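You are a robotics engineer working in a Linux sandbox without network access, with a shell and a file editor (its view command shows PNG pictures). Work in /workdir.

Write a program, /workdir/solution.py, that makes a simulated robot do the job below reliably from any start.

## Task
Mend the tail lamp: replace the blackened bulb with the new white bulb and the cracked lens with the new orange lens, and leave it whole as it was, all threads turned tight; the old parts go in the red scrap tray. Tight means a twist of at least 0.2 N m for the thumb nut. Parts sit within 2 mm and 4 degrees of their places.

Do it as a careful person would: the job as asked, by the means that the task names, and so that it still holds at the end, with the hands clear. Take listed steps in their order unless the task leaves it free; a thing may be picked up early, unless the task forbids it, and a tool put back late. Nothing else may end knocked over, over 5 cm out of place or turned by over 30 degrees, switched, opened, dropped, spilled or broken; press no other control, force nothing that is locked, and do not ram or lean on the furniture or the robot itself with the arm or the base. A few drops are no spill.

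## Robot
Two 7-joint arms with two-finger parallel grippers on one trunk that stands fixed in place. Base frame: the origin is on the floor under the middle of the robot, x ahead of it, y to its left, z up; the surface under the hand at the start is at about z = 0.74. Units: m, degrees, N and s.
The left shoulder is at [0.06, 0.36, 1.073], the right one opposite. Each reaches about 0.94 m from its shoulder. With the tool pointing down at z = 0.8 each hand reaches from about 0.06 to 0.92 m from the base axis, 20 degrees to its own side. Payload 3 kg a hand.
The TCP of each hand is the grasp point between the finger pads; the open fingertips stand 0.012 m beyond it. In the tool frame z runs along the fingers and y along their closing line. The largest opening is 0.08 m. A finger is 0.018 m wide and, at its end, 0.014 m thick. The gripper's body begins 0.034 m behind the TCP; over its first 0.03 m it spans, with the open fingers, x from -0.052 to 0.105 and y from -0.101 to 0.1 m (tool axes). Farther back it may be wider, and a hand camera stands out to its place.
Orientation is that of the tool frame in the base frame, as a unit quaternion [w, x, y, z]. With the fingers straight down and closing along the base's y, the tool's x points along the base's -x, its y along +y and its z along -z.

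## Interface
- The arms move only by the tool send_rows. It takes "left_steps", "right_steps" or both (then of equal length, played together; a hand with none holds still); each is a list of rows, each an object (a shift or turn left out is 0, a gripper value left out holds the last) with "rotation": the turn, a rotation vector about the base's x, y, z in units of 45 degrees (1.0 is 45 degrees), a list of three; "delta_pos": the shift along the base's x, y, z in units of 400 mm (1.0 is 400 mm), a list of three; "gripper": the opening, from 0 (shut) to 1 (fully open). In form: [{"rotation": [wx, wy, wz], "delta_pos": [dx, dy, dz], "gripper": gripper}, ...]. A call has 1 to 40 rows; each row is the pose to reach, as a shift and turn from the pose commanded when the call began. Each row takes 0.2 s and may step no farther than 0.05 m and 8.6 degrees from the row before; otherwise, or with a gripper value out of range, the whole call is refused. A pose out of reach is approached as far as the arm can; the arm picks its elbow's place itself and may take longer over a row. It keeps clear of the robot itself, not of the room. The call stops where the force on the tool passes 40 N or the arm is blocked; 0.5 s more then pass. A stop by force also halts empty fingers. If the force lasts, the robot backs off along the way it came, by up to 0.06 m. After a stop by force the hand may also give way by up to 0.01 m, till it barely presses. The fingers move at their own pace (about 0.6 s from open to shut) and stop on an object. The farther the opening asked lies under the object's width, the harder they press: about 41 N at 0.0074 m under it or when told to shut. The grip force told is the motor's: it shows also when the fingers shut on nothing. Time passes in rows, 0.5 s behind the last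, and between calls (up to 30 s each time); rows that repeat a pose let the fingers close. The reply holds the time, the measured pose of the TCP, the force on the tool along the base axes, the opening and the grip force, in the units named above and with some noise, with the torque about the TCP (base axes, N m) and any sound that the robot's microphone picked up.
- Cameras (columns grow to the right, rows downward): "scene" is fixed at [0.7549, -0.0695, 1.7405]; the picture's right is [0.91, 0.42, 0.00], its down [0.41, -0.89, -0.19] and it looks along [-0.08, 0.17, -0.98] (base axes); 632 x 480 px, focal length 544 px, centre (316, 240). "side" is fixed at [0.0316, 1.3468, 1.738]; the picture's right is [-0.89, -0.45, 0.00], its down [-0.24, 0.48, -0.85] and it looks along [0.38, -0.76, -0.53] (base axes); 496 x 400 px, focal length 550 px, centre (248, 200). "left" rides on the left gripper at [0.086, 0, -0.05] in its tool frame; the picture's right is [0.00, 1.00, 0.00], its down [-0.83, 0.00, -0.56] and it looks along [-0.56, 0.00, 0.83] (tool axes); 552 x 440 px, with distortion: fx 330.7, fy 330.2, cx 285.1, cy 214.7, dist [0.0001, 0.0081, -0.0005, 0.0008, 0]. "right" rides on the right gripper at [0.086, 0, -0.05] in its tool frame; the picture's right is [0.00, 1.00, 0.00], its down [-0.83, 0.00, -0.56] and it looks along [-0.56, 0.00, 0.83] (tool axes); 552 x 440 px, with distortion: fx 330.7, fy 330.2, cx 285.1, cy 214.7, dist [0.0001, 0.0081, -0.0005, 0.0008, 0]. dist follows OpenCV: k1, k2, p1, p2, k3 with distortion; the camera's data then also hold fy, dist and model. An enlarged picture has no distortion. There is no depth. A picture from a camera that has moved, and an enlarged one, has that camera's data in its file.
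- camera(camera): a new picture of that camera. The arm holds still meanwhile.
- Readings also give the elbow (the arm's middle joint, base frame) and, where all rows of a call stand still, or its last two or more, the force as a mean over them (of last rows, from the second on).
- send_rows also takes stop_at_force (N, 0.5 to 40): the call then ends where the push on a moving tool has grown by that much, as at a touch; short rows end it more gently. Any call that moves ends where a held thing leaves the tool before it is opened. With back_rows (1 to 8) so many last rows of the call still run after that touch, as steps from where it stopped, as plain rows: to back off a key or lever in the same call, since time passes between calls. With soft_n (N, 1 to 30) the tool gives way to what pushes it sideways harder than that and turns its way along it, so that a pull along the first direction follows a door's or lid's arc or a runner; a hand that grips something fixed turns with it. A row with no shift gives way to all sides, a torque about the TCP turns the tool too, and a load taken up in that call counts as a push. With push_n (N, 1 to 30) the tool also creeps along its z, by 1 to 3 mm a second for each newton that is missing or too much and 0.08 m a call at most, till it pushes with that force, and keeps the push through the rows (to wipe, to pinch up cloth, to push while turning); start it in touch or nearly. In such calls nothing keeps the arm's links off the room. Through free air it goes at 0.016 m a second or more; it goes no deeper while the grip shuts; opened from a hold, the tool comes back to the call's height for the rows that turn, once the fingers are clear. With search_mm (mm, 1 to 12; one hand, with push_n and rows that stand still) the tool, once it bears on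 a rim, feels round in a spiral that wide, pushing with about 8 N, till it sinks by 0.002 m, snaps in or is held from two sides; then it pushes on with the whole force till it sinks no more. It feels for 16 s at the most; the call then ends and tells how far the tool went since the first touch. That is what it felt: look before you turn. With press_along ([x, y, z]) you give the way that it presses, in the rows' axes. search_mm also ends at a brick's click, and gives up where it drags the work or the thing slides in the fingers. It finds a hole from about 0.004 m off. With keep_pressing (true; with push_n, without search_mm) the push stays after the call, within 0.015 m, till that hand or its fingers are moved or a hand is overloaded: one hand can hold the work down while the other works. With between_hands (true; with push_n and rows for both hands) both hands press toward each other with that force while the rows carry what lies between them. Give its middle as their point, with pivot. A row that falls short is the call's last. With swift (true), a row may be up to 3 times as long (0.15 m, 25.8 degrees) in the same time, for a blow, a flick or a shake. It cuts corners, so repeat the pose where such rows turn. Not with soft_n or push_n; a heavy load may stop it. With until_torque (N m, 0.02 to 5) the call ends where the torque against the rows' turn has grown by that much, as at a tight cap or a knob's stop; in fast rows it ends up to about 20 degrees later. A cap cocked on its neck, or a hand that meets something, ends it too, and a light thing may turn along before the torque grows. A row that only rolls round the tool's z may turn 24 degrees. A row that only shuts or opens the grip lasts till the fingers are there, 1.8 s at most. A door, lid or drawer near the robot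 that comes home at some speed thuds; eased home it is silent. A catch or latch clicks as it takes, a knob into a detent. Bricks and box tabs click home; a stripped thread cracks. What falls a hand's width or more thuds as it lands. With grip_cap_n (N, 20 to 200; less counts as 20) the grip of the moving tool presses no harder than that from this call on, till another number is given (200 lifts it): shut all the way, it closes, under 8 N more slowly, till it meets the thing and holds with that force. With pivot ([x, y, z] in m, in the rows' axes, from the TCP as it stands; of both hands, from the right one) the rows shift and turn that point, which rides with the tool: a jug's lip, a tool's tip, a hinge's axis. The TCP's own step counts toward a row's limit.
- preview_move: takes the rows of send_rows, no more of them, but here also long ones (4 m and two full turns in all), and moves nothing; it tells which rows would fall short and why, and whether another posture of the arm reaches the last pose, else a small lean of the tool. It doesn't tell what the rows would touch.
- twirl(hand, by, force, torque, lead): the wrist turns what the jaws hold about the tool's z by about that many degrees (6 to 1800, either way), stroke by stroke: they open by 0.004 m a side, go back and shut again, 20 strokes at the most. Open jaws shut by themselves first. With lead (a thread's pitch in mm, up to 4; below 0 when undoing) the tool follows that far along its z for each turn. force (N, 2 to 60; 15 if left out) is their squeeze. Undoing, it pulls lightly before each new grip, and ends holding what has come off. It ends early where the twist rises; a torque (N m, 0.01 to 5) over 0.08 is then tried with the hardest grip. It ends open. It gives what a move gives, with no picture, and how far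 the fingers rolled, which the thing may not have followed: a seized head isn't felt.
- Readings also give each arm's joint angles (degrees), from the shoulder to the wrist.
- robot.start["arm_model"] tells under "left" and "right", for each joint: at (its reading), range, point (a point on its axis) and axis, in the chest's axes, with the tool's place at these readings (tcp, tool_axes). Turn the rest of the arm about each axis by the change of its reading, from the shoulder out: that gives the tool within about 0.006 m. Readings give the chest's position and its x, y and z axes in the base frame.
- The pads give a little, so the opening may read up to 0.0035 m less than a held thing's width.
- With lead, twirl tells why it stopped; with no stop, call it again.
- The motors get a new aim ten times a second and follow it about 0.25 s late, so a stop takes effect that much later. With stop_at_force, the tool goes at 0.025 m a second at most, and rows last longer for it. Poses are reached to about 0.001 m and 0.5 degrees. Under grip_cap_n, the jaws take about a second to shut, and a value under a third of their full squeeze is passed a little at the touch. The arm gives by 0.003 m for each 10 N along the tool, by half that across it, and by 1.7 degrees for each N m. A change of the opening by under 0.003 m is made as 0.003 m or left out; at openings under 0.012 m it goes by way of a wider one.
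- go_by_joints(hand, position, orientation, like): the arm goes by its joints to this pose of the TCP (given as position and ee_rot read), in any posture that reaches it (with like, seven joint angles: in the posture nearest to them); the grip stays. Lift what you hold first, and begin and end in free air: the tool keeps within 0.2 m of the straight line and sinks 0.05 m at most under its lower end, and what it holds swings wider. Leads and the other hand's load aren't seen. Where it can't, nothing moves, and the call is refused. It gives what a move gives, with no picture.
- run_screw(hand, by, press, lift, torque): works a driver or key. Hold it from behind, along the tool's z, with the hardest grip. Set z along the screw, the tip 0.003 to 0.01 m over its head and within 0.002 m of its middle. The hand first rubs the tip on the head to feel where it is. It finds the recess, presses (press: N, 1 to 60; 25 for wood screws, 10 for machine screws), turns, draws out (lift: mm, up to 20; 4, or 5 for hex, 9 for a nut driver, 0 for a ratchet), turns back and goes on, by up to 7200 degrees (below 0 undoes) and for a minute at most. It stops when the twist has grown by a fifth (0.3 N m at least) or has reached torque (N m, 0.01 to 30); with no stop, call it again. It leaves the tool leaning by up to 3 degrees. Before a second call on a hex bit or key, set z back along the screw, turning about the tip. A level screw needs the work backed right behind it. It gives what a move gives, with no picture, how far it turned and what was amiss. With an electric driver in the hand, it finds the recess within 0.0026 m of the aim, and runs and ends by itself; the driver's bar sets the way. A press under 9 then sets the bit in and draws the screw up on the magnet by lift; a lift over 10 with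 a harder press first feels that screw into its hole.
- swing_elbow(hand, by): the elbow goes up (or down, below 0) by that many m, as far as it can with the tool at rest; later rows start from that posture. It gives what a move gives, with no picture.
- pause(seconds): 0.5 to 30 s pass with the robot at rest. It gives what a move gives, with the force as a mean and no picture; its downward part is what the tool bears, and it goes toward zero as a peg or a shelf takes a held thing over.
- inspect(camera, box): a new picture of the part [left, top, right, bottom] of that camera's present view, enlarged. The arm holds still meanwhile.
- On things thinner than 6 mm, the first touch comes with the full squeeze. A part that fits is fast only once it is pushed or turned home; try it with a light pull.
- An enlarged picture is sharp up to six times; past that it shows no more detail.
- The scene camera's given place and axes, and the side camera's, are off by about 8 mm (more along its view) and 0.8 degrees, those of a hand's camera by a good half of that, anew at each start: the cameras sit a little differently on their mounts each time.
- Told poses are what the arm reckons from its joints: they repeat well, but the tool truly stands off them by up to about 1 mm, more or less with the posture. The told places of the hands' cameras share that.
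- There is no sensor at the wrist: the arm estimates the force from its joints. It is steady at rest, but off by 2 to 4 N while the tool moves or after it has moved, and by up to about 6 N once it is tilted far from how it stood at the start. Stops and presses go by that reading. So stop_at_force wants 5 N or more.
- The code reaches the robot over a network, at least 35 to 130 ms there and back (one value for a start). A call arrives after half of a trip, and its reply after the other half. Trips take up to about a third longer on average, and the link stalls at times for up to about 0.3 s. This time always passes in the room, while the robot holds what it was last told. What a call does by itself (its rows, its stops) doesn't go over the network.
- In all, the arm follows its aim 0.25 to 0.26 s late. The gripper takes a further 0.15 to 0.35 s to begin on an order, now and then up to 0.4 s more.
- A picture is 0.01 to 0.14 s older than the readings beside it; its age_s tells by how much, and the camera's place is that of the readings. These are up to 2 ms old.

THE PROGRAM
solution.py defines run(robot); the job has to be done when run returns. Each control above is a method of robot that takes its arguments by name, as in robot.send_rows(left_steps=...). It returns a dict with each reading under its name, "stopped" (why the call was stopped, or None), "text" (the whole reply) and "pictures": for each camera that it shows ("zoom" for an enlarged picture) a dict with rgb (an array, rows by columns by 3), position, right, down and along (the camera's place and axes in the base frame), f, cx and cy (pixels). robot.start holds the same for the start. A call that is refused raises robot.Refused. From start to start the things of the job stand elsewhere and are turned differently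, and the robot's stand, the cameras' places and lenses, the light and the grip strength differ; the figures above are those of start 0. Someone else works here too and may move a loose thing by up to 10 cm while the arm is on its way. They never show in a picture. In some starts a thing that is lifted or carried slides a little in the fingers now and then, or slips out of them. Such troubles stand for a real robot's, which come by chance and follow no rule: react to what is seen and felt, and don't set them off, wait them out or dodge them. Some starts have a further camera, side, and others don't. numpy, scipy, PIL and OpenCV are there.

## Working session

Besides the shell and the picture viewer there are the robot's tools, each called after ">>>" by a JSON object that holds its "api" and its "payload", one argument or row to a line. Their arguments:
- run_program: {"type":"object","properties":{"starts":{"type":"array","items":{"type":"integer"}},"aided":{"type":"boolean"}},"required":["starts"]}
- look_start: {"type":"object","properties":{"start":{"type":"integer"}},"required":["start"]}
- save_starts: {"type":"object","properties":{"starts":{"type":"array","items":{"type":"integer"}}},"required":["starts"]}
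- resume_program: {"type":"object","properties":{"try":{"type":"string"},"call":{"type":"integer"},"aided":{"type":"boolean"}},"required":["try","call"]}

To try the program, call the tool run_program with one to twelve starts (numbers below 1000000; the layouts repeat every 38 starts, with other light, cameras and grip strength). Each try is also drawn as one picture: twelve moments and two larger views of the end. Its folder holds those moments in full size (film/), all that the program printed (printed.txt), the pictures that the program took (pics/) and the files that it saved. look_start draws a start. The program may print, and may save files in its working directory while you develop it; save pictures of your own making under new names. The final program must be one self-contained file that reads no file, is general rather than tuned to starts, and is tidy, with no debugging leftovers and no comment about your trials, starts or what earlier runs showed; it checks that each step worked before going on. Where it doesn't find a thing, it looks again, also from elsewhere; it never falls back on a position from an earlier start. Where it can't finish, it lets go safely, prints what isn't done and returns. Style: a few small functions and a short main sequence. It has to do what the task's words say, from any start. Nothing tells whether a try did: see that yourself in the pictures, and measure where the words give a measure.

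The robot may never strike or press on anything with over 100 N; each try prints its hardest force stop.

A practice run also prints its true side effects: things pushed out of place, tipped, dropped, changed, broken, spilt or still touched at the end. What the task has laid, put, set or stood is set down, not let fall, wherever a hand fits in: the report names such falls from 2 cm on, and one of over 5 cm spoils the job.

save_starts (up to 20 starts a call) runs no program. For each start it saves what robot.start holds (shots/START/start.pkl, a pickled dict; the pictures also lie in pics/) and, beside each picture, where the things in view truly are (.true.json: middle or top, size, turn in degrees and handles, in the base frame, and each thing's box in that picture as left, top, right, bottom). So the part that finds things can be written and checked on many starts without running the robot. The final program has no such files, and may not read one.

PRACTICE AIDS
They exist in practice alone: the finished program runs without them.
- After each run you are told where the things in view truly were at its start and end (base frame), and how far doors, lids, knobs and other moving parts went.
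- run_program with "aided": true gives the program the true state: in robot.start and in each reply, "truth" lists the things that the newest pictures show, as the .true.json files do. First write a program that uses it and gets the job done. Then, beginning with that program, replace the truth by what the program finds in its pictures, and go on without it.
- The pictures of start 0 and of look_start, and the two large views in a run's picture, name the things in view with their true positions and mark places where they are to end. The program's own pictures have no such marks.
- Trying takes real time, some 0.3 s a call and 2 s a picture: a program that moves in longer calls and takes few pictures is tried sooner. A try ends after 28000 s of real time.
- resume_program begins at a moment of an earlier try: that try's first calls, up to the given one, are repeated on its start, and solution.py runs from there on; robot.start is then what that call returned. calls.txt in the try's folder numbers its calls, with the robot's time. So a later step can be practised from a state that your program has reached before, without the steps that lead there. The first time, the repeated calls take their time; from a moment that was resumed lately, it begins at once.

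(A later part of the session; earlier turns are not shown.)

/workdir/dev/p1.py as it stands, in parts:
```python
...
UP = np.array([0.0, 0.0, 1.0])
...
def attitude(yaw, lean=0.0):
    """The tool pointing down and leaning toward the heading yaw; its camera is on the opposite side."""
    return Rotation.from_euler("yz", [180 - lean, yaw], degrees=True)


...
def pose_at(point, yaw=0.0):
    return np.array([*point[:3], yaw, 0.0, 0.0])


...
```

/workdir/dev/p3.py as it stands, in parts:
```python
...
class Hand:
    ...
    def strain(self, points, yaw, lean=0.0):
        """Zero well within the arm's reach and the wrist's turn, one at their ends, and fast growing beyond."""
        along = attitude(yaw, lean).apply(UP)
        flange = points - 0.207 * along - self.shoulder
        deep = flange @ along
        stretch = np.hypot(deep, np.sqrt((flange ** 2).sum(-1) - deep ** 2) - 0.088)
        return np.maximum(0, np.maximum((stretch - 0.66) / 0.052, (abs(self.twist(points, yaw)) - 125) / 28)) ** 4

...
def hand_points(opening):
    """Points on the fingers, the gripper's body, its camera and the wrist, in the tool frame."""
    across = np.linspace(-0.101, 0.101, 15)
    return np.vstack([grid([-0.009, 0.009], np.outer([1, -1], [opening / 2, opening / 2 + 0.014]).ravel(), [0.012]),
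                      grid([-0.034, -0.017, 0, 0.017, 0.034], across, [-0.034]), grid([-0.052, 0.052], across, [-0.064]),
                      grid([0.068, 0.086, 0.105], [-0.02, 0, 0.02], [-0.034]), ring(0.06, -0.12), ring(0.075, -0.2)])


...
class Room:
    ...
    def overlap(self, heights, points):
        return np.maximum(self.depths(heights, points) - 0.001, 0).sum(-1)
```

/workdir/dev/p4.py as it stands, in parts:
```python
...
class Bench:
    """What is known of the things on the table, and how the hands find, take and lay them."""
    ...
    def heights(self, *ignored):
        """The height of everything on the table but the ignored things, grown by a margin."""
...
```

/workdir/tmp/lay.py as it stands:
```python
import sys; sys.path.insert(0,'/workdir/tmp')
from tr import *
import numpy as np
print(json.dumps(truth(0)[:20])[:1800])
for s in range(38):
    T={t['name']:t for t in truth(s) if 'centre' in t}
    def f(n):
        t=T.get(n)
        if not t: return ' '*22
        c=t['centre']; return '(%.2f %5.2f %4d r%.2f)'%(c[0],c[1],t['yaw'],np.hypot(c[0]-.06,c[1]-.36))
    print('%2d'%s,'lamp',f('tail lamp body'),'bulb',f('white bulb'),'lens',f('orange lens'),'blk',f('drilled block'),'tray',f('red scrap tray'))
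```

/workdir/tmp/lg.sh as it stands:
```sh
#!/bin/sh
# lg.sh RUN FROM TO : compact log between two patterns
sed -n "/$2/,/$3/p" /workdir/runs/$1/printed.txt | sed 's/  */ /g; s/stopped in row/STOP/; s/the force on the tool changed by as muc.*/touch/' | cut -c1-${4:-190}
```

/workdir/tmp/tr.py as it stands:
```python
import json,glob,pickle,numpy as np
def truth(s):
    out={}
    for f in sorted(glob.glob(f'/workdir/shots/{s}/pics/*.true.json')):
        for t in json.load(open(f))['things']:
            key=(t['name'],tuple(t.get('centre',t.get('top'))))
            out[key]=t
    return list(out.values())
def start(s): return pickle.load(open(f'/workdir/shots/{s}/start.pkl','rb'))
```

```bash
cd /workdir && tmp/lg.sh 021_start13 "=====.*loosen" "=====.*scrap" 230; echo; echo; tmp/lg.sh 021_start35 "=====.*loosen" "=====.*scrap" 230
```

```text
===== 393.3 #152 loosen_bulb []
 400.7 #156 fit track lamp [0.6678 0.0234 0.74 ] [-100.5 0. 0. ] m 0.93 moved [-0.4 -3. 0. ] ('ERR', [-0.2, -1.6], 0.766, -100.0, 0) 
 400.7 plan reach_for [0.6791 0.0844 0.785 ] -100.5 22.0
 402.1 #158 fit track lamp [0.6678 0.0243 0.74 ] [-100.3 0. 0. ] m 0.65 moved [-0. 0.9 0. ] ('ERR', [-0.2, -0.7], 0.766, -100.0, 0) 
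 406.9 #162 l go<lower<reach_for [0.6786 0.0855 0.7871] [-100.5 22.1] F [-0.8, -0.3, 0.2] Tz -0.24 w 0.0418 j3 20 
 409.0 #164 l grip<clasp<loosen_bulb [0.6789 0.0854 0.7859] [-100.8 22.1] F [-0.9, -0.1, 0.1] Tz -0.26 w 0.0241 j3 20 
 411.8 #165 r go<loosen_bulb<attempt [ 0.6421 -0.1137 0.9111] [79.5 22.1] F [0.4, 0.1, 1.0] Tz 0.05 w 0.0 j3 3 
 419.2 #166 r go<loosen_bulb<attempt [0.6678 0.0212 0.8274] [79.5 21.9] F [0.3, 1.5, 2.9] Tz 0.02 w 0.0 j3 12 
 421.6 #167 r shift<touch_down<loosen_bulb [0.6676 0.0214 0.8169] [79.5 21.9] F [1.0, 1.3, 3.5] Tz 0.02 w 0.0 j3 14 STOP 9 (right hand): touch
 423.1 #168 r shift<loosen_bulb<attempt [0.6679 0.0216 0.8167] [79.6 22. ] F [-0.9, 1.6, 15.1] Tz 0.01 w 0.0 j3 14 
 424.1 #169 l shift<loosen_bulb<attempt [0.6788 0.0854 0.7859] [-100.8 22.1] F [1.1, -0.4, -4.1] Tz -0.24 w 0.0241 j3 22 
 425.0 #170 l shift<loosen_bulb<attempt [0.6788 0.0854 0.7859] [-100.8 22.1] F [2.7, -0.8, -8.0] Tz -0.24 w 0.0241 j3 22 
 426.0 #171 l shift<loosen_bulb<attempt [0.678 0.0855 0.7858] [-100.7 22.1] F [3.3, -0.2, -11.5] Tz -0.2 w 0.0241 j3 22 
 426.9 #172 l shift<loosen_bulb<attempt [0.6774 0.0855 0.7865] [-100.7 22. ] F [2.3, -1.2, -13.7] Tz -0.25 w 0.0241 j3 22 
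 428.0 #173 l shift<loosen_bulb<attempt [0.679 0.0846 0.7979] [-100.8 22. ] F [-2.3, 0.9, -2.1] Tz -0.37 w 0.0241 j3 22 STOP 2 (right hand): the force on the tool passed its limit ['heard: pop']
loosen_bulb: the left hand was stopped: STOP 2 (right hand): the force on the tool passed its limit at 201 N (the readings are from after the stop); the commanded pose is now the measured one
 428.9 #174 r grip<let_go<recover [0.6694 0.0206 0.8162] [79.5 21.8] F [1.3, -0.3, 3.9] Tz 0.04 w 0.0158 j3 14 
 430.1 #175 r shift<back_off<recover [0.6679 0.0142 0.8587] [79.5 21.8] F [-1.1, 1.5, 2.3] Tz 0.01 w 0.016 j3 14 
 431.2 #176 l grip<let_go<recover [0.6792 0.0848 0.7979] [-100.8 22. ] F [-0.4, 0.2, -1.1] Tz -0.31 w 0.0401 j3 22 
 432.2 #177 l shift<back_off<recover [0.6803 0.0913 0.8405] [-100.8 21.9] F [-0.4, 0.8, -0.3] Tz -0.21 w 0.0401 j3 23 
 437.6 #181 fit track lamp [0.6675 0.0234 0.74 ] [-100.4 0. 0. ] m 0.88 moved [-0.3 -0.9 0. ] ('ERR', [0.5, -1.6], 0.766, -100.0, 0) 
 437.6 plan reach_for [0.6787 0.0844 0.785 ] -100.4 22.0
 439.0 #183 fit track lamp [0.6671 0.0242 0.74 ] [-100.3 0. 0. ] m 0.67 moved [-0.4 0.9 0. ] ('ERR', [0.1, -0.8], 0.766, -100.0, 0) 
 443.9 #187 l go<lower<reach_for [0.6782 0.0848 0.7865] [-100.4 22.3] F [-0.9, 0.7, 1.4] Tz -0.23 w 0.0419 j3 22 
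 446.2 #189 l grip<clasp<loosen_bulb [0.6782 0.0861 0.7856] [-100.3 22. ] F [-0.6, 0.2, 1.8] Tz -0.25 w 0.0243 j3 22 
 449.1 #190 r go<loosen_bulb<attempt [ 0.6415 -0.1135 0.9103] [79.7 21.9] F [-0.5, 1.0, 2.2] Tz 0.0 w 0.0 j3 12 
 456.1 #191 r go<loosen_bulb<attempt [0.6673 0.0212 0.8278] [79.3 22.2] F [-0.5, -0.4, 3.2] Tz 0.05 w 0.0 j3 11 
 458.6 #192 r shift<touch_down<loosen_bulb [0.6678 0.0213 0.8169] [79.3 22.2] F [-0.3, -0.3, 2.7] Tz -0.05 w 0.0 j3 13 STOP 10 (right hand): the force on the tool changed by as mu 
 460.2 #193 r shift<loosen_bulb<attempt [0.668 0.0214 0.8167] [79.4 22.3] F [-2.4, 0.1, 14.2] Tz -0.06 w 0.0 j3 13 
 461.1 #194 l shift<loosen_bulb<attempt [0.6779 0.0855 0.7884] [-100.3 22. ] F [0.9, 1.3, -1.7] Tz -0.25 w 0.0241 j3 22 
 462.1 #195 l shift<loosen_bulb<attempt [0.678 0.0856 0.79 ] [-100.3 22. ] F [1.3, 0.4, -1.1] Tz -0.38 w 0.0241 j3 23 
 463.0 #196 l shift<loosen_bulb<attempt [0.6782 0.0856 0.7921] [-100.3 22. ] F [0.7, 0.2, -1.9] Tz -0.2 w 0.0241 j3 24 
 464.7 #198 l grip<let_go<loosen_bulb [0.6783 0.0864 0.7887] [-100.3 22. ] F [-0.6, -0.4, 0.3] Tz -0.26 w 0.0401 j3 23 
 465.5 #199 r shift<loosen_bulb<attempt [0.6671 0.0208 0.8219] [79.3 22.3] F [0.3, 0.5, 0.6] Tz -0.18 w 0.0 j3 13 
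 468.0 #201 l shift<back_off<loosen_bulb [0.679 0.0929 0.8314] [-100.3 22. ] F [-0.3, -0.4, -1.6] Tz -0.2 w 0.0401 j3 25 
===== 468.0 #201 scrap ['blackened bulb']


===== 382.4 #138 loosen_bulb []
 388.6 #142 fit track lamp [0.5763 0.0249 0.74 ] [259.8 0. 0. ] m 0.88 moved [ 2.5 -1.7 0. ] ('ERR', [2.3, -0.1], 0.766, -100.0, 0) 
 388.6 plan reach_for [0.5873 0.0859 0.785 ] 259.8 22.0
 390.1 #144 fit track lamp [0.5763 0.0257 0.74 ] [259.8 0. 0. ] m 0.78 moved [0.1 0.8 0. ] ('ERR', [2.3, 0.7], 0.766, -100.0, 0) 
 394.2 #147 l go<lower<reach_for [0.5877 0.0868 0.7865] [-100.2 22. ] F [-2.2, -0.6, 2.3] Tz -0.06 w 0.0418 j3 20 
 396.4 #149 l grip<clasp<loosen_bulb [0.5868 0.0868 0.7855] [-100.1 22.3] F [-5.3, 1.5, 2.2] Tz 0.08 w 0.0241 j3 21 
 400.0 #150 r go<loosen_bulb<attempt [ 0.5525 -0.1129 0.9098] [79.7 22.1] F [-0.3, -0.2, 0.4] Tz 0.03 w 0.0 j3 4 
 408.3 #151 r go<loosen_bulb<attempt [0.5748 0.0234 0.8283] [79.7 22.1] F [0.0, -2.0, -1.0] Tz -0.03 w 0.0 j3 19 
 410.6 #152 r shift<touch_down<loosen_bulb [0.5752 0.023 0.8172] [79.7 22.1] F [-0.4, 0.6, 1.3] Tz -0.01 w 0.0 j3 21 STOP 8 (right hand): touch
 412.1 #153 r shift<loosen_bulb<attempt [0.5759 0.0233 0.8171] [79.7 21.8] F [-4.9, -1.2, 14.4] Tz -0.1 w 0.0 j3 20 
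 413.1 #154 l shift<loosen_bulb<attempt [0.587 0.0868 0.7855] [-100.1 22.2] F [0.5, -0.7, -3.1] Tz 0.03 w 0.0241 j3 21 
 414.1 #155 l shift<loosen_bulb<attempt [0.587 0.0868 0.7855] [-100.1 22.2] F [2.0, -1.0, -8.0] Tz 0.02 w 0.0241 j3 21 
 415.0 #156 l shift<loosen_bulb<attempt [0.5865 0.0868 0.7855] [-100. 22.2] F [2.7, -1.5, -12.1] Tz 0.06 w 0.0241 j3 21 
 416.0 #157 l shift<loosen_bulb<attempt [0.5862 0.087 0.7941] [-100.1 22.3] F [-3.1, 0.5, 1.8] Tz -0.05 w 0.0241 j3 21 ['heard: pop']
 417.8 #159 l grip<let_go<loosen_bulb [0.5875 0.0864 0.7888] [-100.2 21.9] F [-2.1, -0.3, 2.6] Tz -0.13 w 0.0401 j3 20 
 418.5 #160 r shift<loosen_bulb<attempt [0.5759 0.0231 0.8219] [79.6 21.7] F [-0.2, -0.5, -0.1] Tz -0.06 w 0.0 j3 20 
 421.2 #162 l shift<back_off<loosen_bulb [0.5884 0.0931 0.8318] [-100.2 21.8] F [-1.3, -0.5, 1.3] Tz -0.19 w 0.0401 j3 21 
===== 421.2 #162 scrap ['blackened bulb']
```

```bash
cd /workdir && for s in 35 5 13; do echo START $s; tmp/lg.sh 021_start$s "=====.*fit_bulb" "=====.*lambda" 200 | grep -E "plan|fit measure|fit_bulb:" | head -14; done; ls runs/021_start13 | head -40
```

```text
START 35
 463.6 plan reach_for [0.5568 0.2536 0.759 ] 322.2 0.0
 466.1 #192 fit measure new bulb [0.5424 0.2636 0.771 ] [0. 0. 0.] m 0.24 moved [-3.9 1. 0. ] ('ERR', [-3.6, 7.6], 0.751, 110.0, 80) 
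 466.1 #192 fit measure new bulb [0.5564 0.2541 0.753 ] [167. 0. 0.] m 0.72 moved [-0.4 3.5 0. ] ('ERR', [10.4, -1.9], 0.751, 110.0, 80) 
 475.2 plan set_down [0.4949 0.205 0.7591] 170.1 0.0
 486.5 plan reach_for [0.4955 0.2046 0.759 ] -10.0 0.0
 492.7 #207 fit measure new bulb [0.4833 0.205 0.771 ] [0. 0. 0.] m 0.23 moved [-1.8 -2.6 0. ] ('ERR', [-20.7, -2.0], 0.751, -42.0, 80) 
 492.7 #207 fit measure new bulb [0.4959 0.2046 0.753 ] [15.8 0. 0. ] m 0.98 moved [-5.6 0. 0. ] ('ERR', [-8.1, -2.4], 0.751, -42.0, 80) 
 501.1 plan set_down [0.4953 0.2042 0.759 ] -70.8 0.0
 509.7 plan reach_for [0.4942 0.2047 0.759 ] -45.0 0.0
 511.1 #220 fit measure new bulb [0.4866 0.2172 0.771 ] [0. 0. 0.] m 0.30 moved [0.3 2.6 0. ] ('ERR', [-13.4, 20.2], 0.751, -106.0, 80) 
 511.1 #220 fit measure new bulb [0.495 0.2046 0.753 ] [311.5 0. 0. ] m 0.98 moved [-5.2 3. 0. ] ('ERR', [-5.0, 7.6], 0.751, -106.0, 80) 
 519.0 plan set_down [0.4948 0.2052 0.7583] -401.5 0.0
 526.1 plan reach_for [0.4946 0.205 0.759 ] -45.0 0.0
 527.4 #234 fit measure new bulb [0.4866 0.2181 0.771 ] [0. 0. 0.] m 0.29 moved [-0. 3.2 0. ] ('ERR', [-14.4, 20.1], 0.751, -104.0, 80) 
START 5
 491.1 plan reach_for [0.6075 0.2843 0.759 ] 4.2 0.0
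 495.1 #218 fit measure new bulb [0.5976 0.2845 0.771 ] [0. 0. 0.] m 0.09 moved [2. 0.2 0. ] ('ERR', [-20.4, -1.5], 0.751, -52.0, 80) 
 495.1 #218 fit measure new bulb [0.6063 0.2838 0.753 ] [6.2 0. 0. ] m 0.95 moved [-4.3 2.5 0. ] ('ERR', [-11.7, -2.2], 0.751, -52.0, 80) 
 502.6 plan set_down [0.6299 0.3551 0.7591] -47.0 0.0
 510.9 plan reach_for [0.6297 0.355 0.759 ] -45.0 0.0
 512.3 #231 fit measure new bulb [0.621 0.3666 0.771 ] [0. 0. 0.] m 0.24 moved [-1.2 4.1 0. ] ('ERR', [-17.0, 20.6], 0.751, -103.0, 80) 
 512.3 #231 fit measure new bulb [0.6299 0.3528 0.753 ] [315. 0. 0.] m 1.00 moved [-2.8 3.8 0. ] ('ERR', [-8.1, 6.8], 0.751, -103.0, 80) 
 518.7 plan set_down [0.6306 0.3544 0.7592] -405.0 0.0
 526.0 plan reach_for [0.6298 0.3556 0.759 ] -45.0 0.0
 527.4 #243 fit measure new bulb [0.6202 0.3686 0.771 ] [0. 0. 0.] m 0.27 moved [-0.6 4. 0. ] ('ERR', [-17.8, 20.6], 0.751, -103.0, 80) 
 527.4 #243 fit measure new bulb [0.6293 0.3547 0.753 ] [315. 0. 0.] m 1.00 moved [-3.5 2.1 0. ] ('ERR', [-8.7, 6.7], 0.751, -103.0, 80) 
 534.0 plan set_down [0.6301 0.3549 0.7582] -405.0 0.0
 541.2 plan reach_for [0.6303 0.3546 0.759 ] -45.0 0.0
 542.5 #255 fit measure new bulb [0.6196 0.3661 0.771 ] [0. 0. 0.] m 0.29 moved [-0.7 3.4 0. ] ('ERR', [-17.4, 20.1], 0.751, -111.0, 80) 
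START 13
 511.8 plan reach_for [0.7783 0.283 0.759 ] 315.8 0.0
 514.3 #232 fit measure new bulb [0.7659 0.2967 0.771 ] [0. 0. 0.] m 0.28 moved [-0.4 3.2 0. ] ('ERR', [-19.1, 18.7], 0.751, -99.0, 80) 
 514.3 #232 fit measure new bulb [0.7764 0.2839 0.753 ] [319.1 0. 0. ] m 0.93 moved [-4.9 0.9 0. ] ('ERR', [-8.6, 5.9], 0.751, -99.0, 80) 
 522.7 plan set_down [0.6304 0.3095 0.7591] -48.3 0.0
 530.5 plan reach_for [0.6298 0.3113 0.759 ] -20.0 0.0
 531.9 #246 fit measure new bulb [0.6171 0.3133 0.771 ] [0. 0. 0.] m 0.24 moved [-0.7 2. 0. ] ('ERR', [-20.9, 13.3], 0.751, -112.0, 80) 
 531.9 #246 fit measure new bulb [0.63 0.3058 0.753 ] [317.3 0. 0. ] m 0.98 moved [-4.8 2.6 0. ] ('ERR', [-8.0, 5.8], 0.751, -112.0, 80) 
 540.2 plan set_down [0.6297 0.3101 0.7598] -382.3 0.0
 547.3 plan reach_for [0.6301 0.3106 0.759 ] -45.0 0.0
 548.6 #259 fit measure new bulb [0.6174 0.322 0.771 ] [0. 0. 0.] m 0.25 moved [-0.8 3.9 0. ] ('ERR', [-17.6, 20.0], 0.751, -122.0, 80) 
 548.6 #259 fit measure new bulb [0.6277 0.3082 0.753 ] [316.9 0. 0. ] m 0.95 moved [-5.4 0.6 0. ] ('ERR', [-7.3, 6.2], 0.751, -122.0, 80) 
 556.9 plan set_down [0.6302 0.3098 0.7595] -406.9 0.0
 563.8 plan reach_for [0.6299 0.3098 0.759 ] -45.0 0.0
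 565.0 #273 fit measure new bulb [0.6154 0.3186 0.771 ] [0. 0. 0.] m 0.25 moved [-4.5 0.8 0. ] ('ERR', [-21.6, 15.6], 0.751, -125.0, 80) 
calls.txt
film
film.png
heights.png
log.pkl
pics
printed.txt
solution.py
state_00_0.pkl
state_01_34.pkl
state_02_50.pkl
state_03_82.pkl
state_04_111.pkl
state_05_128.pkl
state_06_152.pkl
state_07_201.pkl
state_08_225.pkl
state_09_519.pkl
state_10_521.pkl
```

```bash
cd /workdir && cat dev/e12.py dev/e13.py | head -70; python3 tmp/lay.py
```

```text
def run(robot):
    L,R,st=setup(robot)
    P=np.array([0.5,0.36,0])
    L.go(at(P,0.84),0,lean(0,0),tag='turned'); L.go(at(P,0.82),0,lean(0,-55),tag='leaned'); print(L.get('joint angles'),L.get('elbow')); L.look(); show(st,'white bulb'); robot.camera(camera='side')
    L.go(at(P,0.79),0,lean(0,-55)); L.shift((0,0,-0.025),step=0.002,stop_at_force=5,tag='touch'); L.look(); show(st,'white bulb'); robot.camera(camera='side')
    L.grip(0.045); L.shift(-0.03*L.rot.apply(Z)+0.03*Z); L.go(at(P,0.85),0); L.look(); show(st,'white bulb')
    b=near(st,'white bulb',P)
    L.go(at(b,0.80),-99,g=0.04); L.go(at(b,0.785),-99,tag='a'); L.go(at(b,0.776),-99,tag='b'); L.grip(0,grip_cap_n=25,tag='grip'); L.shift((0,0,0.06)); L.look(); show(st,'white bulb')
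    S=np.array([0.571,0.027,0])-0.0625*unit(-99)
    L.go(at(S,0.84),-99,tag='over'); L.go(at(S,0.815),-99,tag='a');L.go(at(S,0.807),-99,tag='b'); L.look(); show(st,'white bulb')
    L.shift((0,0,-0.03),step=0.002,stop_at_force=6,tag='in'); L.look(); show(st,'white bulb')
    for k in range(5):
        r=L.shift((0,0,-0.0015),hold=2,tag='push'); print(L.get('mean force'))
        if r.get('heard') or L.get('force')[2]>25: break
    L.look(); show(st,'white bulb')
    L.shift((0,0,0.003),hold=2,tag='ease')
    L.grip(0.036); L.shift((0,0,0.06)); L.look(); show(st,'white bulb')
C=np.array([0.571,0.027,0]); U=unit(-99.3)
def lens(L,st,name,p,dest,yaw):
    L.go(at(L.pos,0.86)); L.go(at(p,0.86),yaw,g=0.064); L.look(); p=near(st,name,p); L.go(at(p,0.80),yaw); L.go(at(p,0.765),yaw,stop_at_force=8); L.grip(0,grip_cap_n=25,tag='lens'); L.go(at(p,0.84),yaw)
    L.go(at(dest,0.84),-99.3); L.go(at(dest,0.825),-99.3); L.look(); show(st,name); L.go(at(dest,0.80),-99.3,step=0.01,stop_at_force=8); L.go(at(dest,0.782),-99.3,step=0.002,stop_at_force=6,tag='seat'); L.grip(0.062); L.shift((0,0,0.06)); L.look(); show(st,name)
def run(robot):
    L,R,st=setup(robot)
    lens(L,st,'red lens',[0.729,0.023],C,-99)
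    S=C-0.0625*U
    L.go(at(S,0.84),-99.3,g=0.036); L.go(at(S,0.783),-99.3,step=0.02); L.grip(0,grip_cap_n=30,tag='bulb')
    t=lean(80.7,18); H=C+0.004*U
    R.go(at(H+0.06*U,0.87),80.7,t,g=0,tag='R near'); R.go(at(H,0.825),80.7,t,step=0.02,tag='R over'); R.shift((0,0,-0.02),step=0.002,stop_at_force=5,tag='touch')
    R.shift(-0.007*Z-0.001*U,hold=3,tag='press'); print(R.get('mean force')); robot.camera(camera='side'); R.look()
    for k in range(6):
        r=L.shift((0,0,0.002),hold=1,tag='pull'); print(R.get('force'))
        if r.get('heard'): break
    L.look(); show(st,'white bulb','lamp body')
    R.shift(0.06*Z+0.03*U); R.go([0.6,-0.3,0.95],0)
    L.shift((0,0,-0.02),step=0.002,stop_at_force=5,tag='rest')
    for k in range(6):
        r=L.shift((0,0,-0.002),hold=1,tag='push')
        if r.get('heard'): break
    L.shift((0,0,0.004)); L.grip(0.036); L.shift((0,0,0.06)); L.look(); show(st,'white bulb','lamp body')
    lens(L,st,'orange lens',[0.706,0.149],S,-99)
    p=np.array([0.471,0.034,0]); L.go(at(p,0.85),-100,g=0.076); L.look(); show(st,'bezel'); p=near(st,'chrome bezel',p); L.go(at(p,0.78),-100); L.go(at(p,0.7538),-100,step=0.01,stop_at_force=8,tag='at bezel'); L.grip(0,grip_cap_n=200,tag='bezel'); L.go(at(p,0.83),-100); L.look()
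    L.go(at(C,0.83),-99.3); L.go(at(C,0.82),-99.3); L.look(); show(st,'bezel','lamp body'); L.go(at(C,0.775),-99.3,step=0.002,stop_at_force=6,tag='bezel seat'); L.look(); show(st,'bezel','lamp body'); L.grip(0.075); L.shift((0,0,0.07)); L.look(); show(st,'bezel','lamp body')
    for p,s,off in (([0.5,0.181],-1,0),([0.469,-0.101],1,0.0015)):
        yaw=-99.3
        L.go(at(p,0.85),yaw,g=0.04); L.look(); p=near(st,'thumb nut',p); L.go(at(p,0.78),yaw); L.go(at(p,0.7545),yaw,step=0.01,stop_at_force=8); L.grip(0,grip_cap_n=25,tag='nut'); L.go(at(p,0.84),yaw)
        D=C+s*0.106*U+off*U
        L.go(at(D,0.84),yaw); L.go(at(D,0.82),yaw); L.go(at(D,0.812),yaw,tag='over'); L.look(); show(st,'nut')
        L.shift((0,0,-0.02),step=0.002,stop_at_force=5,tag='on stud'); L.look(); show(st,'nut')
        if L.pos[2]>0.802:
            r=L.grip(None,n=3,push_n=8,search_mm=3,tag='search'); print(r['text'][-400:]); L.look(); show(st,'nut')
        L.grip(0.034); L.shift((0,0,0.05)); L.look(); show(st,'nut','lamp body')
[{"name": "tail lamp body", "centre": [0.711, 0.13, 0.766], "size": [0.256, 0.072, 0.052], "yaw": -76.0, "tilt": 0, "foot_top_z": [0.74, 0.792], "box": [207, 203, 249, 261]}, {"name": "orange lens", "centre": [0.578, 0.418, 0.76], "size": [0.052, 0.052, 0.04], "yaw": 21.0, "tilt": 0, "foot_top_z": [0.74, 0.78], "box": [211, 291, 231, 312]}, {"name": "red lens", "centre": [0.711, 0.13, 0.782], "size": [0.052, 0.052, 0.04], "yaw": -76.0, "tilt": 0, "foot_top_z": [0.762, 0.802], "box": [222, 217, 236, 230]}, {"name": "white lens", "centre": [0.726, 0.07, 0.782], "size": [0.052, 0.052, 0.04], "yaw": -76.0, "tilt": 0, "foot_top_z": [0.762, 0.802], "box": [227, 206, 241, 218]}, {"name": "chrome bezel", "centre": [0.711, 0.13, 0.773], "size": [0.24, 0.057, 0.01], "yaw": -76.0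, "tilt": 0, "foot_top_z": [0.768, 0.778], "box": [210, 204, 246, 252]}, {"name": "white bulb", "centre": [0.54, 0.19, 0.751], "size": [0.026, 0.026, 0.044], "yaw": -178.0, "tilt": 80, "foot_top_z": [0.732, 0.77], "box": [264, 255, 278, 264]}, {"name": "thumb nut", "centre": [0.685, 0.233, 0.786], "size": [0.026, 0.026, 0.015], "yaw": -76.0, "tilt": 0, "foot_top_z": [0.778, 0.793], "box": [215, 239, 224, 247]}, {"name": "thumb nut", "centre": [0.737, 0.028, 0.786], "size": [0.026, 0.026, 0.015], "yaw": -76.0, "tilt": 0, "foot_top_z": [0.778, 0.793], "box": [233, 201, 241, 208]}, {"name": "cracked lens", "centre": [0.696, 0.191, 0.782], "size": [0.052, 0.052, 0.04], "yaw": -76.0, "tilt": 0, "foot_top_z": [0.762, 0.802], "box": [216, 228, 231, 241]}, {"name": "red scrap tray inside", "top": [0.72, -0.155, 0.744], "size": [0.148, 0.108], "yaw": -90.0}, {"name": "red scrap tray", "centre": [0.72, -0.155, 0.755], "size": [0.16, 0.12, 0.03], "yaw": -90.0, "tilt": 0, "foot_top_z": [0.74, 0.77], "box": [254, 176, 
 0 lamp (0.71  0.13  -76 r0.69) bulb (0.54  0.19 -178 r0.51) lens (0.58  0.42   21 r0.52) blk (0.74  0.43  -90 r0.68) tray (0.72 -0.15  -90 r0.84)
 1 lamp (0.64  0.12 -106 r0.63) bulb (0.63  0.36  -73 r0.57) lens (0.53  0.32   11 r0.47) blk (0.69  0.43  -90 r0.63) tray (0.67 -0.15  -90 r0.80)
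 2 lamp (0.79  0.09 -126 r0.78) bulb (0.88  0.29   28 r0.82) lens (0.60  0.23  -26 r0.56) blk (0.79  0.34  -90 r0.73) tray (0.79 -0.14    5 r0.89)
 3 lamp (0.63  0.15 -152 r0.61) bulb (0.53  0.48  -25 r0.49) lens (0.74  0.33    5 r0.68) blk (0.64  0.48  -90 r0.59) tray (0.62 -0.10  -90 r0.73)
 4 lamp (0.53  0.09  -81 r0.54) bulb (0.70  0.29  113 r0.65) lens (0.68  0.11 -179 r0.66) blk (0.69  0.43  -90 r0.63) tray (0.67 -0.15  -90 r0.80)
 5 lamp (0.73  0.12 -144 r0.71) bulb (0.62  0.29  -52 r0.56) lens (0.63  0.44   79 r0.57) blk (0.74  0.43  -90 r0.68) tray (0.72 -0.15  -90 r0.84)
 6 lamp (0.76  0.05 -129 r0.77) bulb (0.64  0.23 -173 r0.59) lens (0.69  0.33 -125 r0.63) blk (0.79  0.39  -90 r0.73) tray (0.77 -0.20  -90 r0.91)
 7 lamp (0.54  0.18 -153 r0.51) bulb (0.49  0.45 -111 r0.44) lens (0.46  0.34  -86 r0.40) blk (0.64  0.43  -90 r0.58) tray (0.62 -0.15  -90 r0.76)
 8 lamp (0.66  0.04  -16 r0.68) bulb (0.54  0.35  145 r0.48) lens (0.62  0.25   64 r0.57) blk (0.74  0.39  -90 r0.68) tray (0.72 -0.20  -90 r0.87)
 9 lamp (0.64  0.14  -83 r0.62) bulb (0.75  0.23   73 r0.70) lens (0.49  0.25 -142 r0.45) blk (0.69  0.43  -90 r0.63) tray (0.67 -0.15  -90 r0.80)
10 lamp (0.77  0.02  -55 r0.79) bulb (0.67  0.25   52 r0.62) lens (0.60  0.26  151 r0.55) blk (0.79  0.34  -90 r0.73) tray (0.77 -0.26  -90 r0.94)
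11 lamp (0.63  0.14 -141 r0.61) bulb (0.61  0.31  -48 r0.56) lens (0.61  0.47    0 r0.56) blk (0.74  0.43  -90 r0.68) tray (0.72 -0.15  -90 r0.84)
12 lamp (0.77  0.12 -106 r0.74) bulb (0.57  0.15 -133 r0.55) lens (0.61  0.24  151 r0.56) blk (0.74  0.39  -90 r0.68) tray (0.72 -0.20  -90 r0.87)
13 lamp (0.81  0.10 -102 r0.80) bulb (0.79  0.28  -99 r0.73) lens (0.71  0.30   -3 r0.65) blk (0.84  0.43  -90 r0.78) tray (0.82 -0.15  -90 r0.92)
14 lamp (0.70  0.01 -118 r0.73) bulb (0.54  0.14 -131 r0.53) lens (0.66  0.22 -112 r0.61) blk (0.74  0.34  -90 r0.68) tray (0.72 -0.26  -90 r0.90)
15 lamp (0.71  0.06  -26 r0.72) bulb (0.93  0.31  107 r0.87) lens (0.73  0.20   34 r0.69) blk                        tray (0.77 -0.15  -90 r0.88)
16 lamp (0.74  0.05  -66 r0.75) bulb (0.54  0.41  -82 r0.48) lens (0.60  0.27  162 r0.55) blk                        tray (0.72 -0.20  -90 r0.87)
17 lamp (0.58  0.02  -85 r0.62) bulb (0.57  0.19  174 r0.54) lens (0.83  0.39  -29 r0.77) blk (0.74  0.43  -90 r0.68) tray (0.76  0.13 -134 r0.74)
18 lamp (0.71  0.23 -152 r0.66) bulb (0.66  0.50  -69 r0.62) lens (0.94  0.36  135 r0.89) blk (0.79  0.48  -90 r0.74) tray (0.77 -0.10  -90 r0.85)
19 lamp (0.71  0.01  -65 r0.74) bulb (0.59  0.33    7 r0.53) lens (0.55  0.04 -142 r0.58) blk (0.69  0.34  -90 r0.63) tray (0.67 -0.26  -90 r0.87)
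20 lamp (0.72  0.08   -4 r0.72) bulb (0.64  0.27   99 r0.59) lens (0.78  0.25 -168 r0.73) blk (0.79  0.43  -90 r0.73) tray (0.77 -0.15  -90 r0.88)
21 lamp (0.75  0.00 -136 r0.78) bulb (0.75  0.15 -125 r0.72) lens (0.61  0.20  108 r0.57) blk (0.74  0.34  -90 r0.68) tray (0.72 -0.26  -90 r0.90)
22 lamp (0.70  0.14 -114 r0.68) bulb (0.84  0.28  -24 r0.79) lens (0.69  0.48 -156 r0.64) blk (0.79  0.43  -90 r0.73) tray (0.77 -0.15  -90 r0.88)
23 lamp (0.78  0.13  -63 r0.76) bulb (0.63  0.24   20 r0.58) lens (0.64  0.10  -70 r0.64) blk (0.79  0.48  -90 r0.74) tray (0.77 -0.10  -90 r0.85)
24 lamp (0.74 -0.06  -89 r0.80) bulb (0.74  0.16  -11 r0.71) lens (0.65  0.22  116 r0.61) blk (0.79  0.28  -90 r0.73) tray (0.77 -0.30  -90 r0.97)
25 lamp (0.64  0.07  -99 r0.65) bulb (0.69  0.26  102 r0.64) lens (0.60  0.34   42 r0.55) blk (0.74  0.43  -90 r0.68) tray (0.72 -0.15  -90 r0.84)
26 lamp (0.68 -0.07 -109 r0.75) bulb (0.50  0.05   67 r0.54) lens (0.60  0.29  -90 r0.54) blk (0.69  0.28  -90 r0.63) tray (0.67 -0.30  -90 r0.90)
27 lamp (0.74  0.03 -111 r0.75) bulb (0.70  0.27   24 r0.65) lens (0.87  0.21  154 r0.83) blk                        tray (0.82 -0.20  -90 r0.95)
28 lamp (0.57 -0.01  -80 r0.63) bulb (0.54  0.27    2 r0.49) lens (0.46  0.35   19 r0.40) blk (0.64  0.34  -90 r0.58) tray (0.62 -0.26  -90 r0.83)
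29 lamp (0.62  0.22 -104 r0.57) bulb (0.74  0.33  158 r0.68) lens (0.81  0.24  105 r0.76) blk (0.74  0.48  -90 r0.69) tray (0.72 -0.10  -90 r0.81)
30 lamp (0.78  0.12  -55 r0.75) bulb (0.70  0.32   52 r0.64) lens (0.62  0.22  158 r0.57) blk (0.79  0.43  -90 r0.73) tray (0.77 -0.15  -90 r0.88)
31 lamp (0.76  0.10 -111 r0.75) bulb (0.92  0.18   -9 r0.88) lens (0.60  0.35   45 r0.55) blk (0.79  0.43  -90 r0.73) tray (0.77 -0.15  -90 r0.88)
32 lamp (0.60  0.05  -77 r0.63) bulb (0.78  0.26    3 r0.73) lens (0.54  0.25   13 r0.49) blk (0.69  0.39  -90 r0.63) tray (0.67 -0.20  -90 r0.83)
33 lamp (0.74  0.13 -105 r0.71) bulb (0.60  0.34 -138 r0.55) lens (0.60  0.50  123 r0.56) blk (0.74  0.48  -90 r0.69) tray (0.72 -0.10  -90 r0.81)
34 lamp (0.57  0.17  -23 r0.55) bulb (0.54  0.35 -135 r0.48) lens (0.48  0.41  125 r0.42) blk (0.60  0.41  -91 r0.54) tray (0.62 -0.15  -90 r0.76)
35 lamp (0.57  0.03 -100 r0.61) bulb (0.55  0.26  110 r0.50) lens (0.71  0.15  154 r0.68) blk (0.69  0.34  -90 r0.63) tray (0.67 -0.26  -90 r0.87)
36 lamp (0.55  0.30  -94 r0.49) bulb (0.64  0.21  141 r0.59) lens (0.67  0.06  -29 r0.68) blk                        tray (0.63 -0.12  -75 r0.75)
37 lamp (0.67  0.04  -76 r0.69) bulb (0.71  0.42   71 r0.66) lens (0.65  0.30  168 r0.59) blk (0.84  0.34  -90 r0.78) tray                       
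```

```bash
cd /workdir && cat > tmp/pl.py <<'EOF'
import sys,pickle,glob
src=''.join(open(f'dev/p{k}.py').read() for k in range(1,6))
exec(src)
np.set_printoptions(precision=4,suppress=True,linewidth=200)
class R:
    start={'left_position':[0.5,0.3,0.95],'left_ee_rot':[0,0,1,0],'right_position':[0.4,-0.42,1.04],'right_ee_rot':[0,0,1,0],'left_gripper_width':0.04,'right_gripper_width':0.08}
def load(run,step):
    b=Bench(R); s=pickle.load(open(glob.glob(f'runs/{run}/state_{step:02d}_*.pkl')[0],'rb'))
    b.room.bare=np.unpackbits(s['room'])[:b.room.bare.size].reshape(b.room.SIZE).astype(bool); b.lamp,b.lamp_home=s['lamp'],s['home']
    for p,(place,pose,lying) in zip(b.parts+[b.tray],s['parts']): p.place,p.pose,p.shape=place,pose,p.shapes[int(lying)]
    return b
if __name__=='__main__':
    ims=[]
    for run in ('021_start35','021_start5','021_start13'):
        b=load(run,8); part=b.new_bulb; h=b.heights(part)
        print(run,part.pose)
        for pose in (part.pose, pose_at([0.63,0.355,0.753],-45),pose_at([0.495,0.205,0.753],-45)):
            yaw,lean=pose[3],25
            tcp=pose[:3]+0.006*UP; body=tcp+attitude(yaw,lean).apply(hand_points(0.042))
            roomy=ndimage.maximum_filter(h,9)
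            print('  ',pose[:4],0.3*b.left.strain(tcp,yaw,lean),20*b.room.overlap(h,body),0.15*np.tanh(4*b.room.overlap(roomy,body)), body[:,2].min())
        ims.append(cv2.resize(np.uint8(np.clip(b.heights()*2500,0,255))[::-1,::-1],None,fx=2,fy=2,interpolation=0))
    cv2.imwrite('tmp/m.png',np.hstack(ims))
EOF
python3 tmp/pl.py
```

```text
021_start35 [  0.5568   0.2536   0.753  167.1927   0.       0.    ]
   [  0.5568   0.2536   0.753  167.1927] 0.006446959779489065 3.13224446387927 0.13608680825031821 0.7443207421998939
   [  0.63    0.355   0.753 -45.   ] 0.0 1.314313004021268 0.11048788195401137 0.7443207421998939
   [  0.495   0.205   0.753 -45.   ] 0.0 4.958386203433671 0.13202765573214756 0.7443207421998939
021_start5 [0.6075 0.2843 0.753  4.1959 0.     0.    ]
   [0.6075 0.2843 0.753  4.1959] 0.0 0.33184234502724014 0.07270322396748166 0.7443207421998939
   [  0.63    0.355   0.753 -45.   ] 0.0 1.0480108301542712 0.07530378243237341 0.7443207421998939
   [  0.495   0.205   0.753 -45.   ] 0.0 10.3785799157652 0.14691472025578495 0.7443207421998939
021_start13 [  0.7783   0.283    0.753  315.8264   0.       0.    ]
   [  0.7783   0.283    0.753  315.8264] 0.0 1.8105316560464213 0.1231674033471239 0.7443207421998939
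   [  0.63    0.355   0.753 -45.   ] 0.0 6.813134207835098 0.13802918254598992 0.7443207421998939
   [  0.495   0.205   0.753 -45.   ] 0.0 14.238375630981615 0.14899491079366306 0.7443207421998939
```

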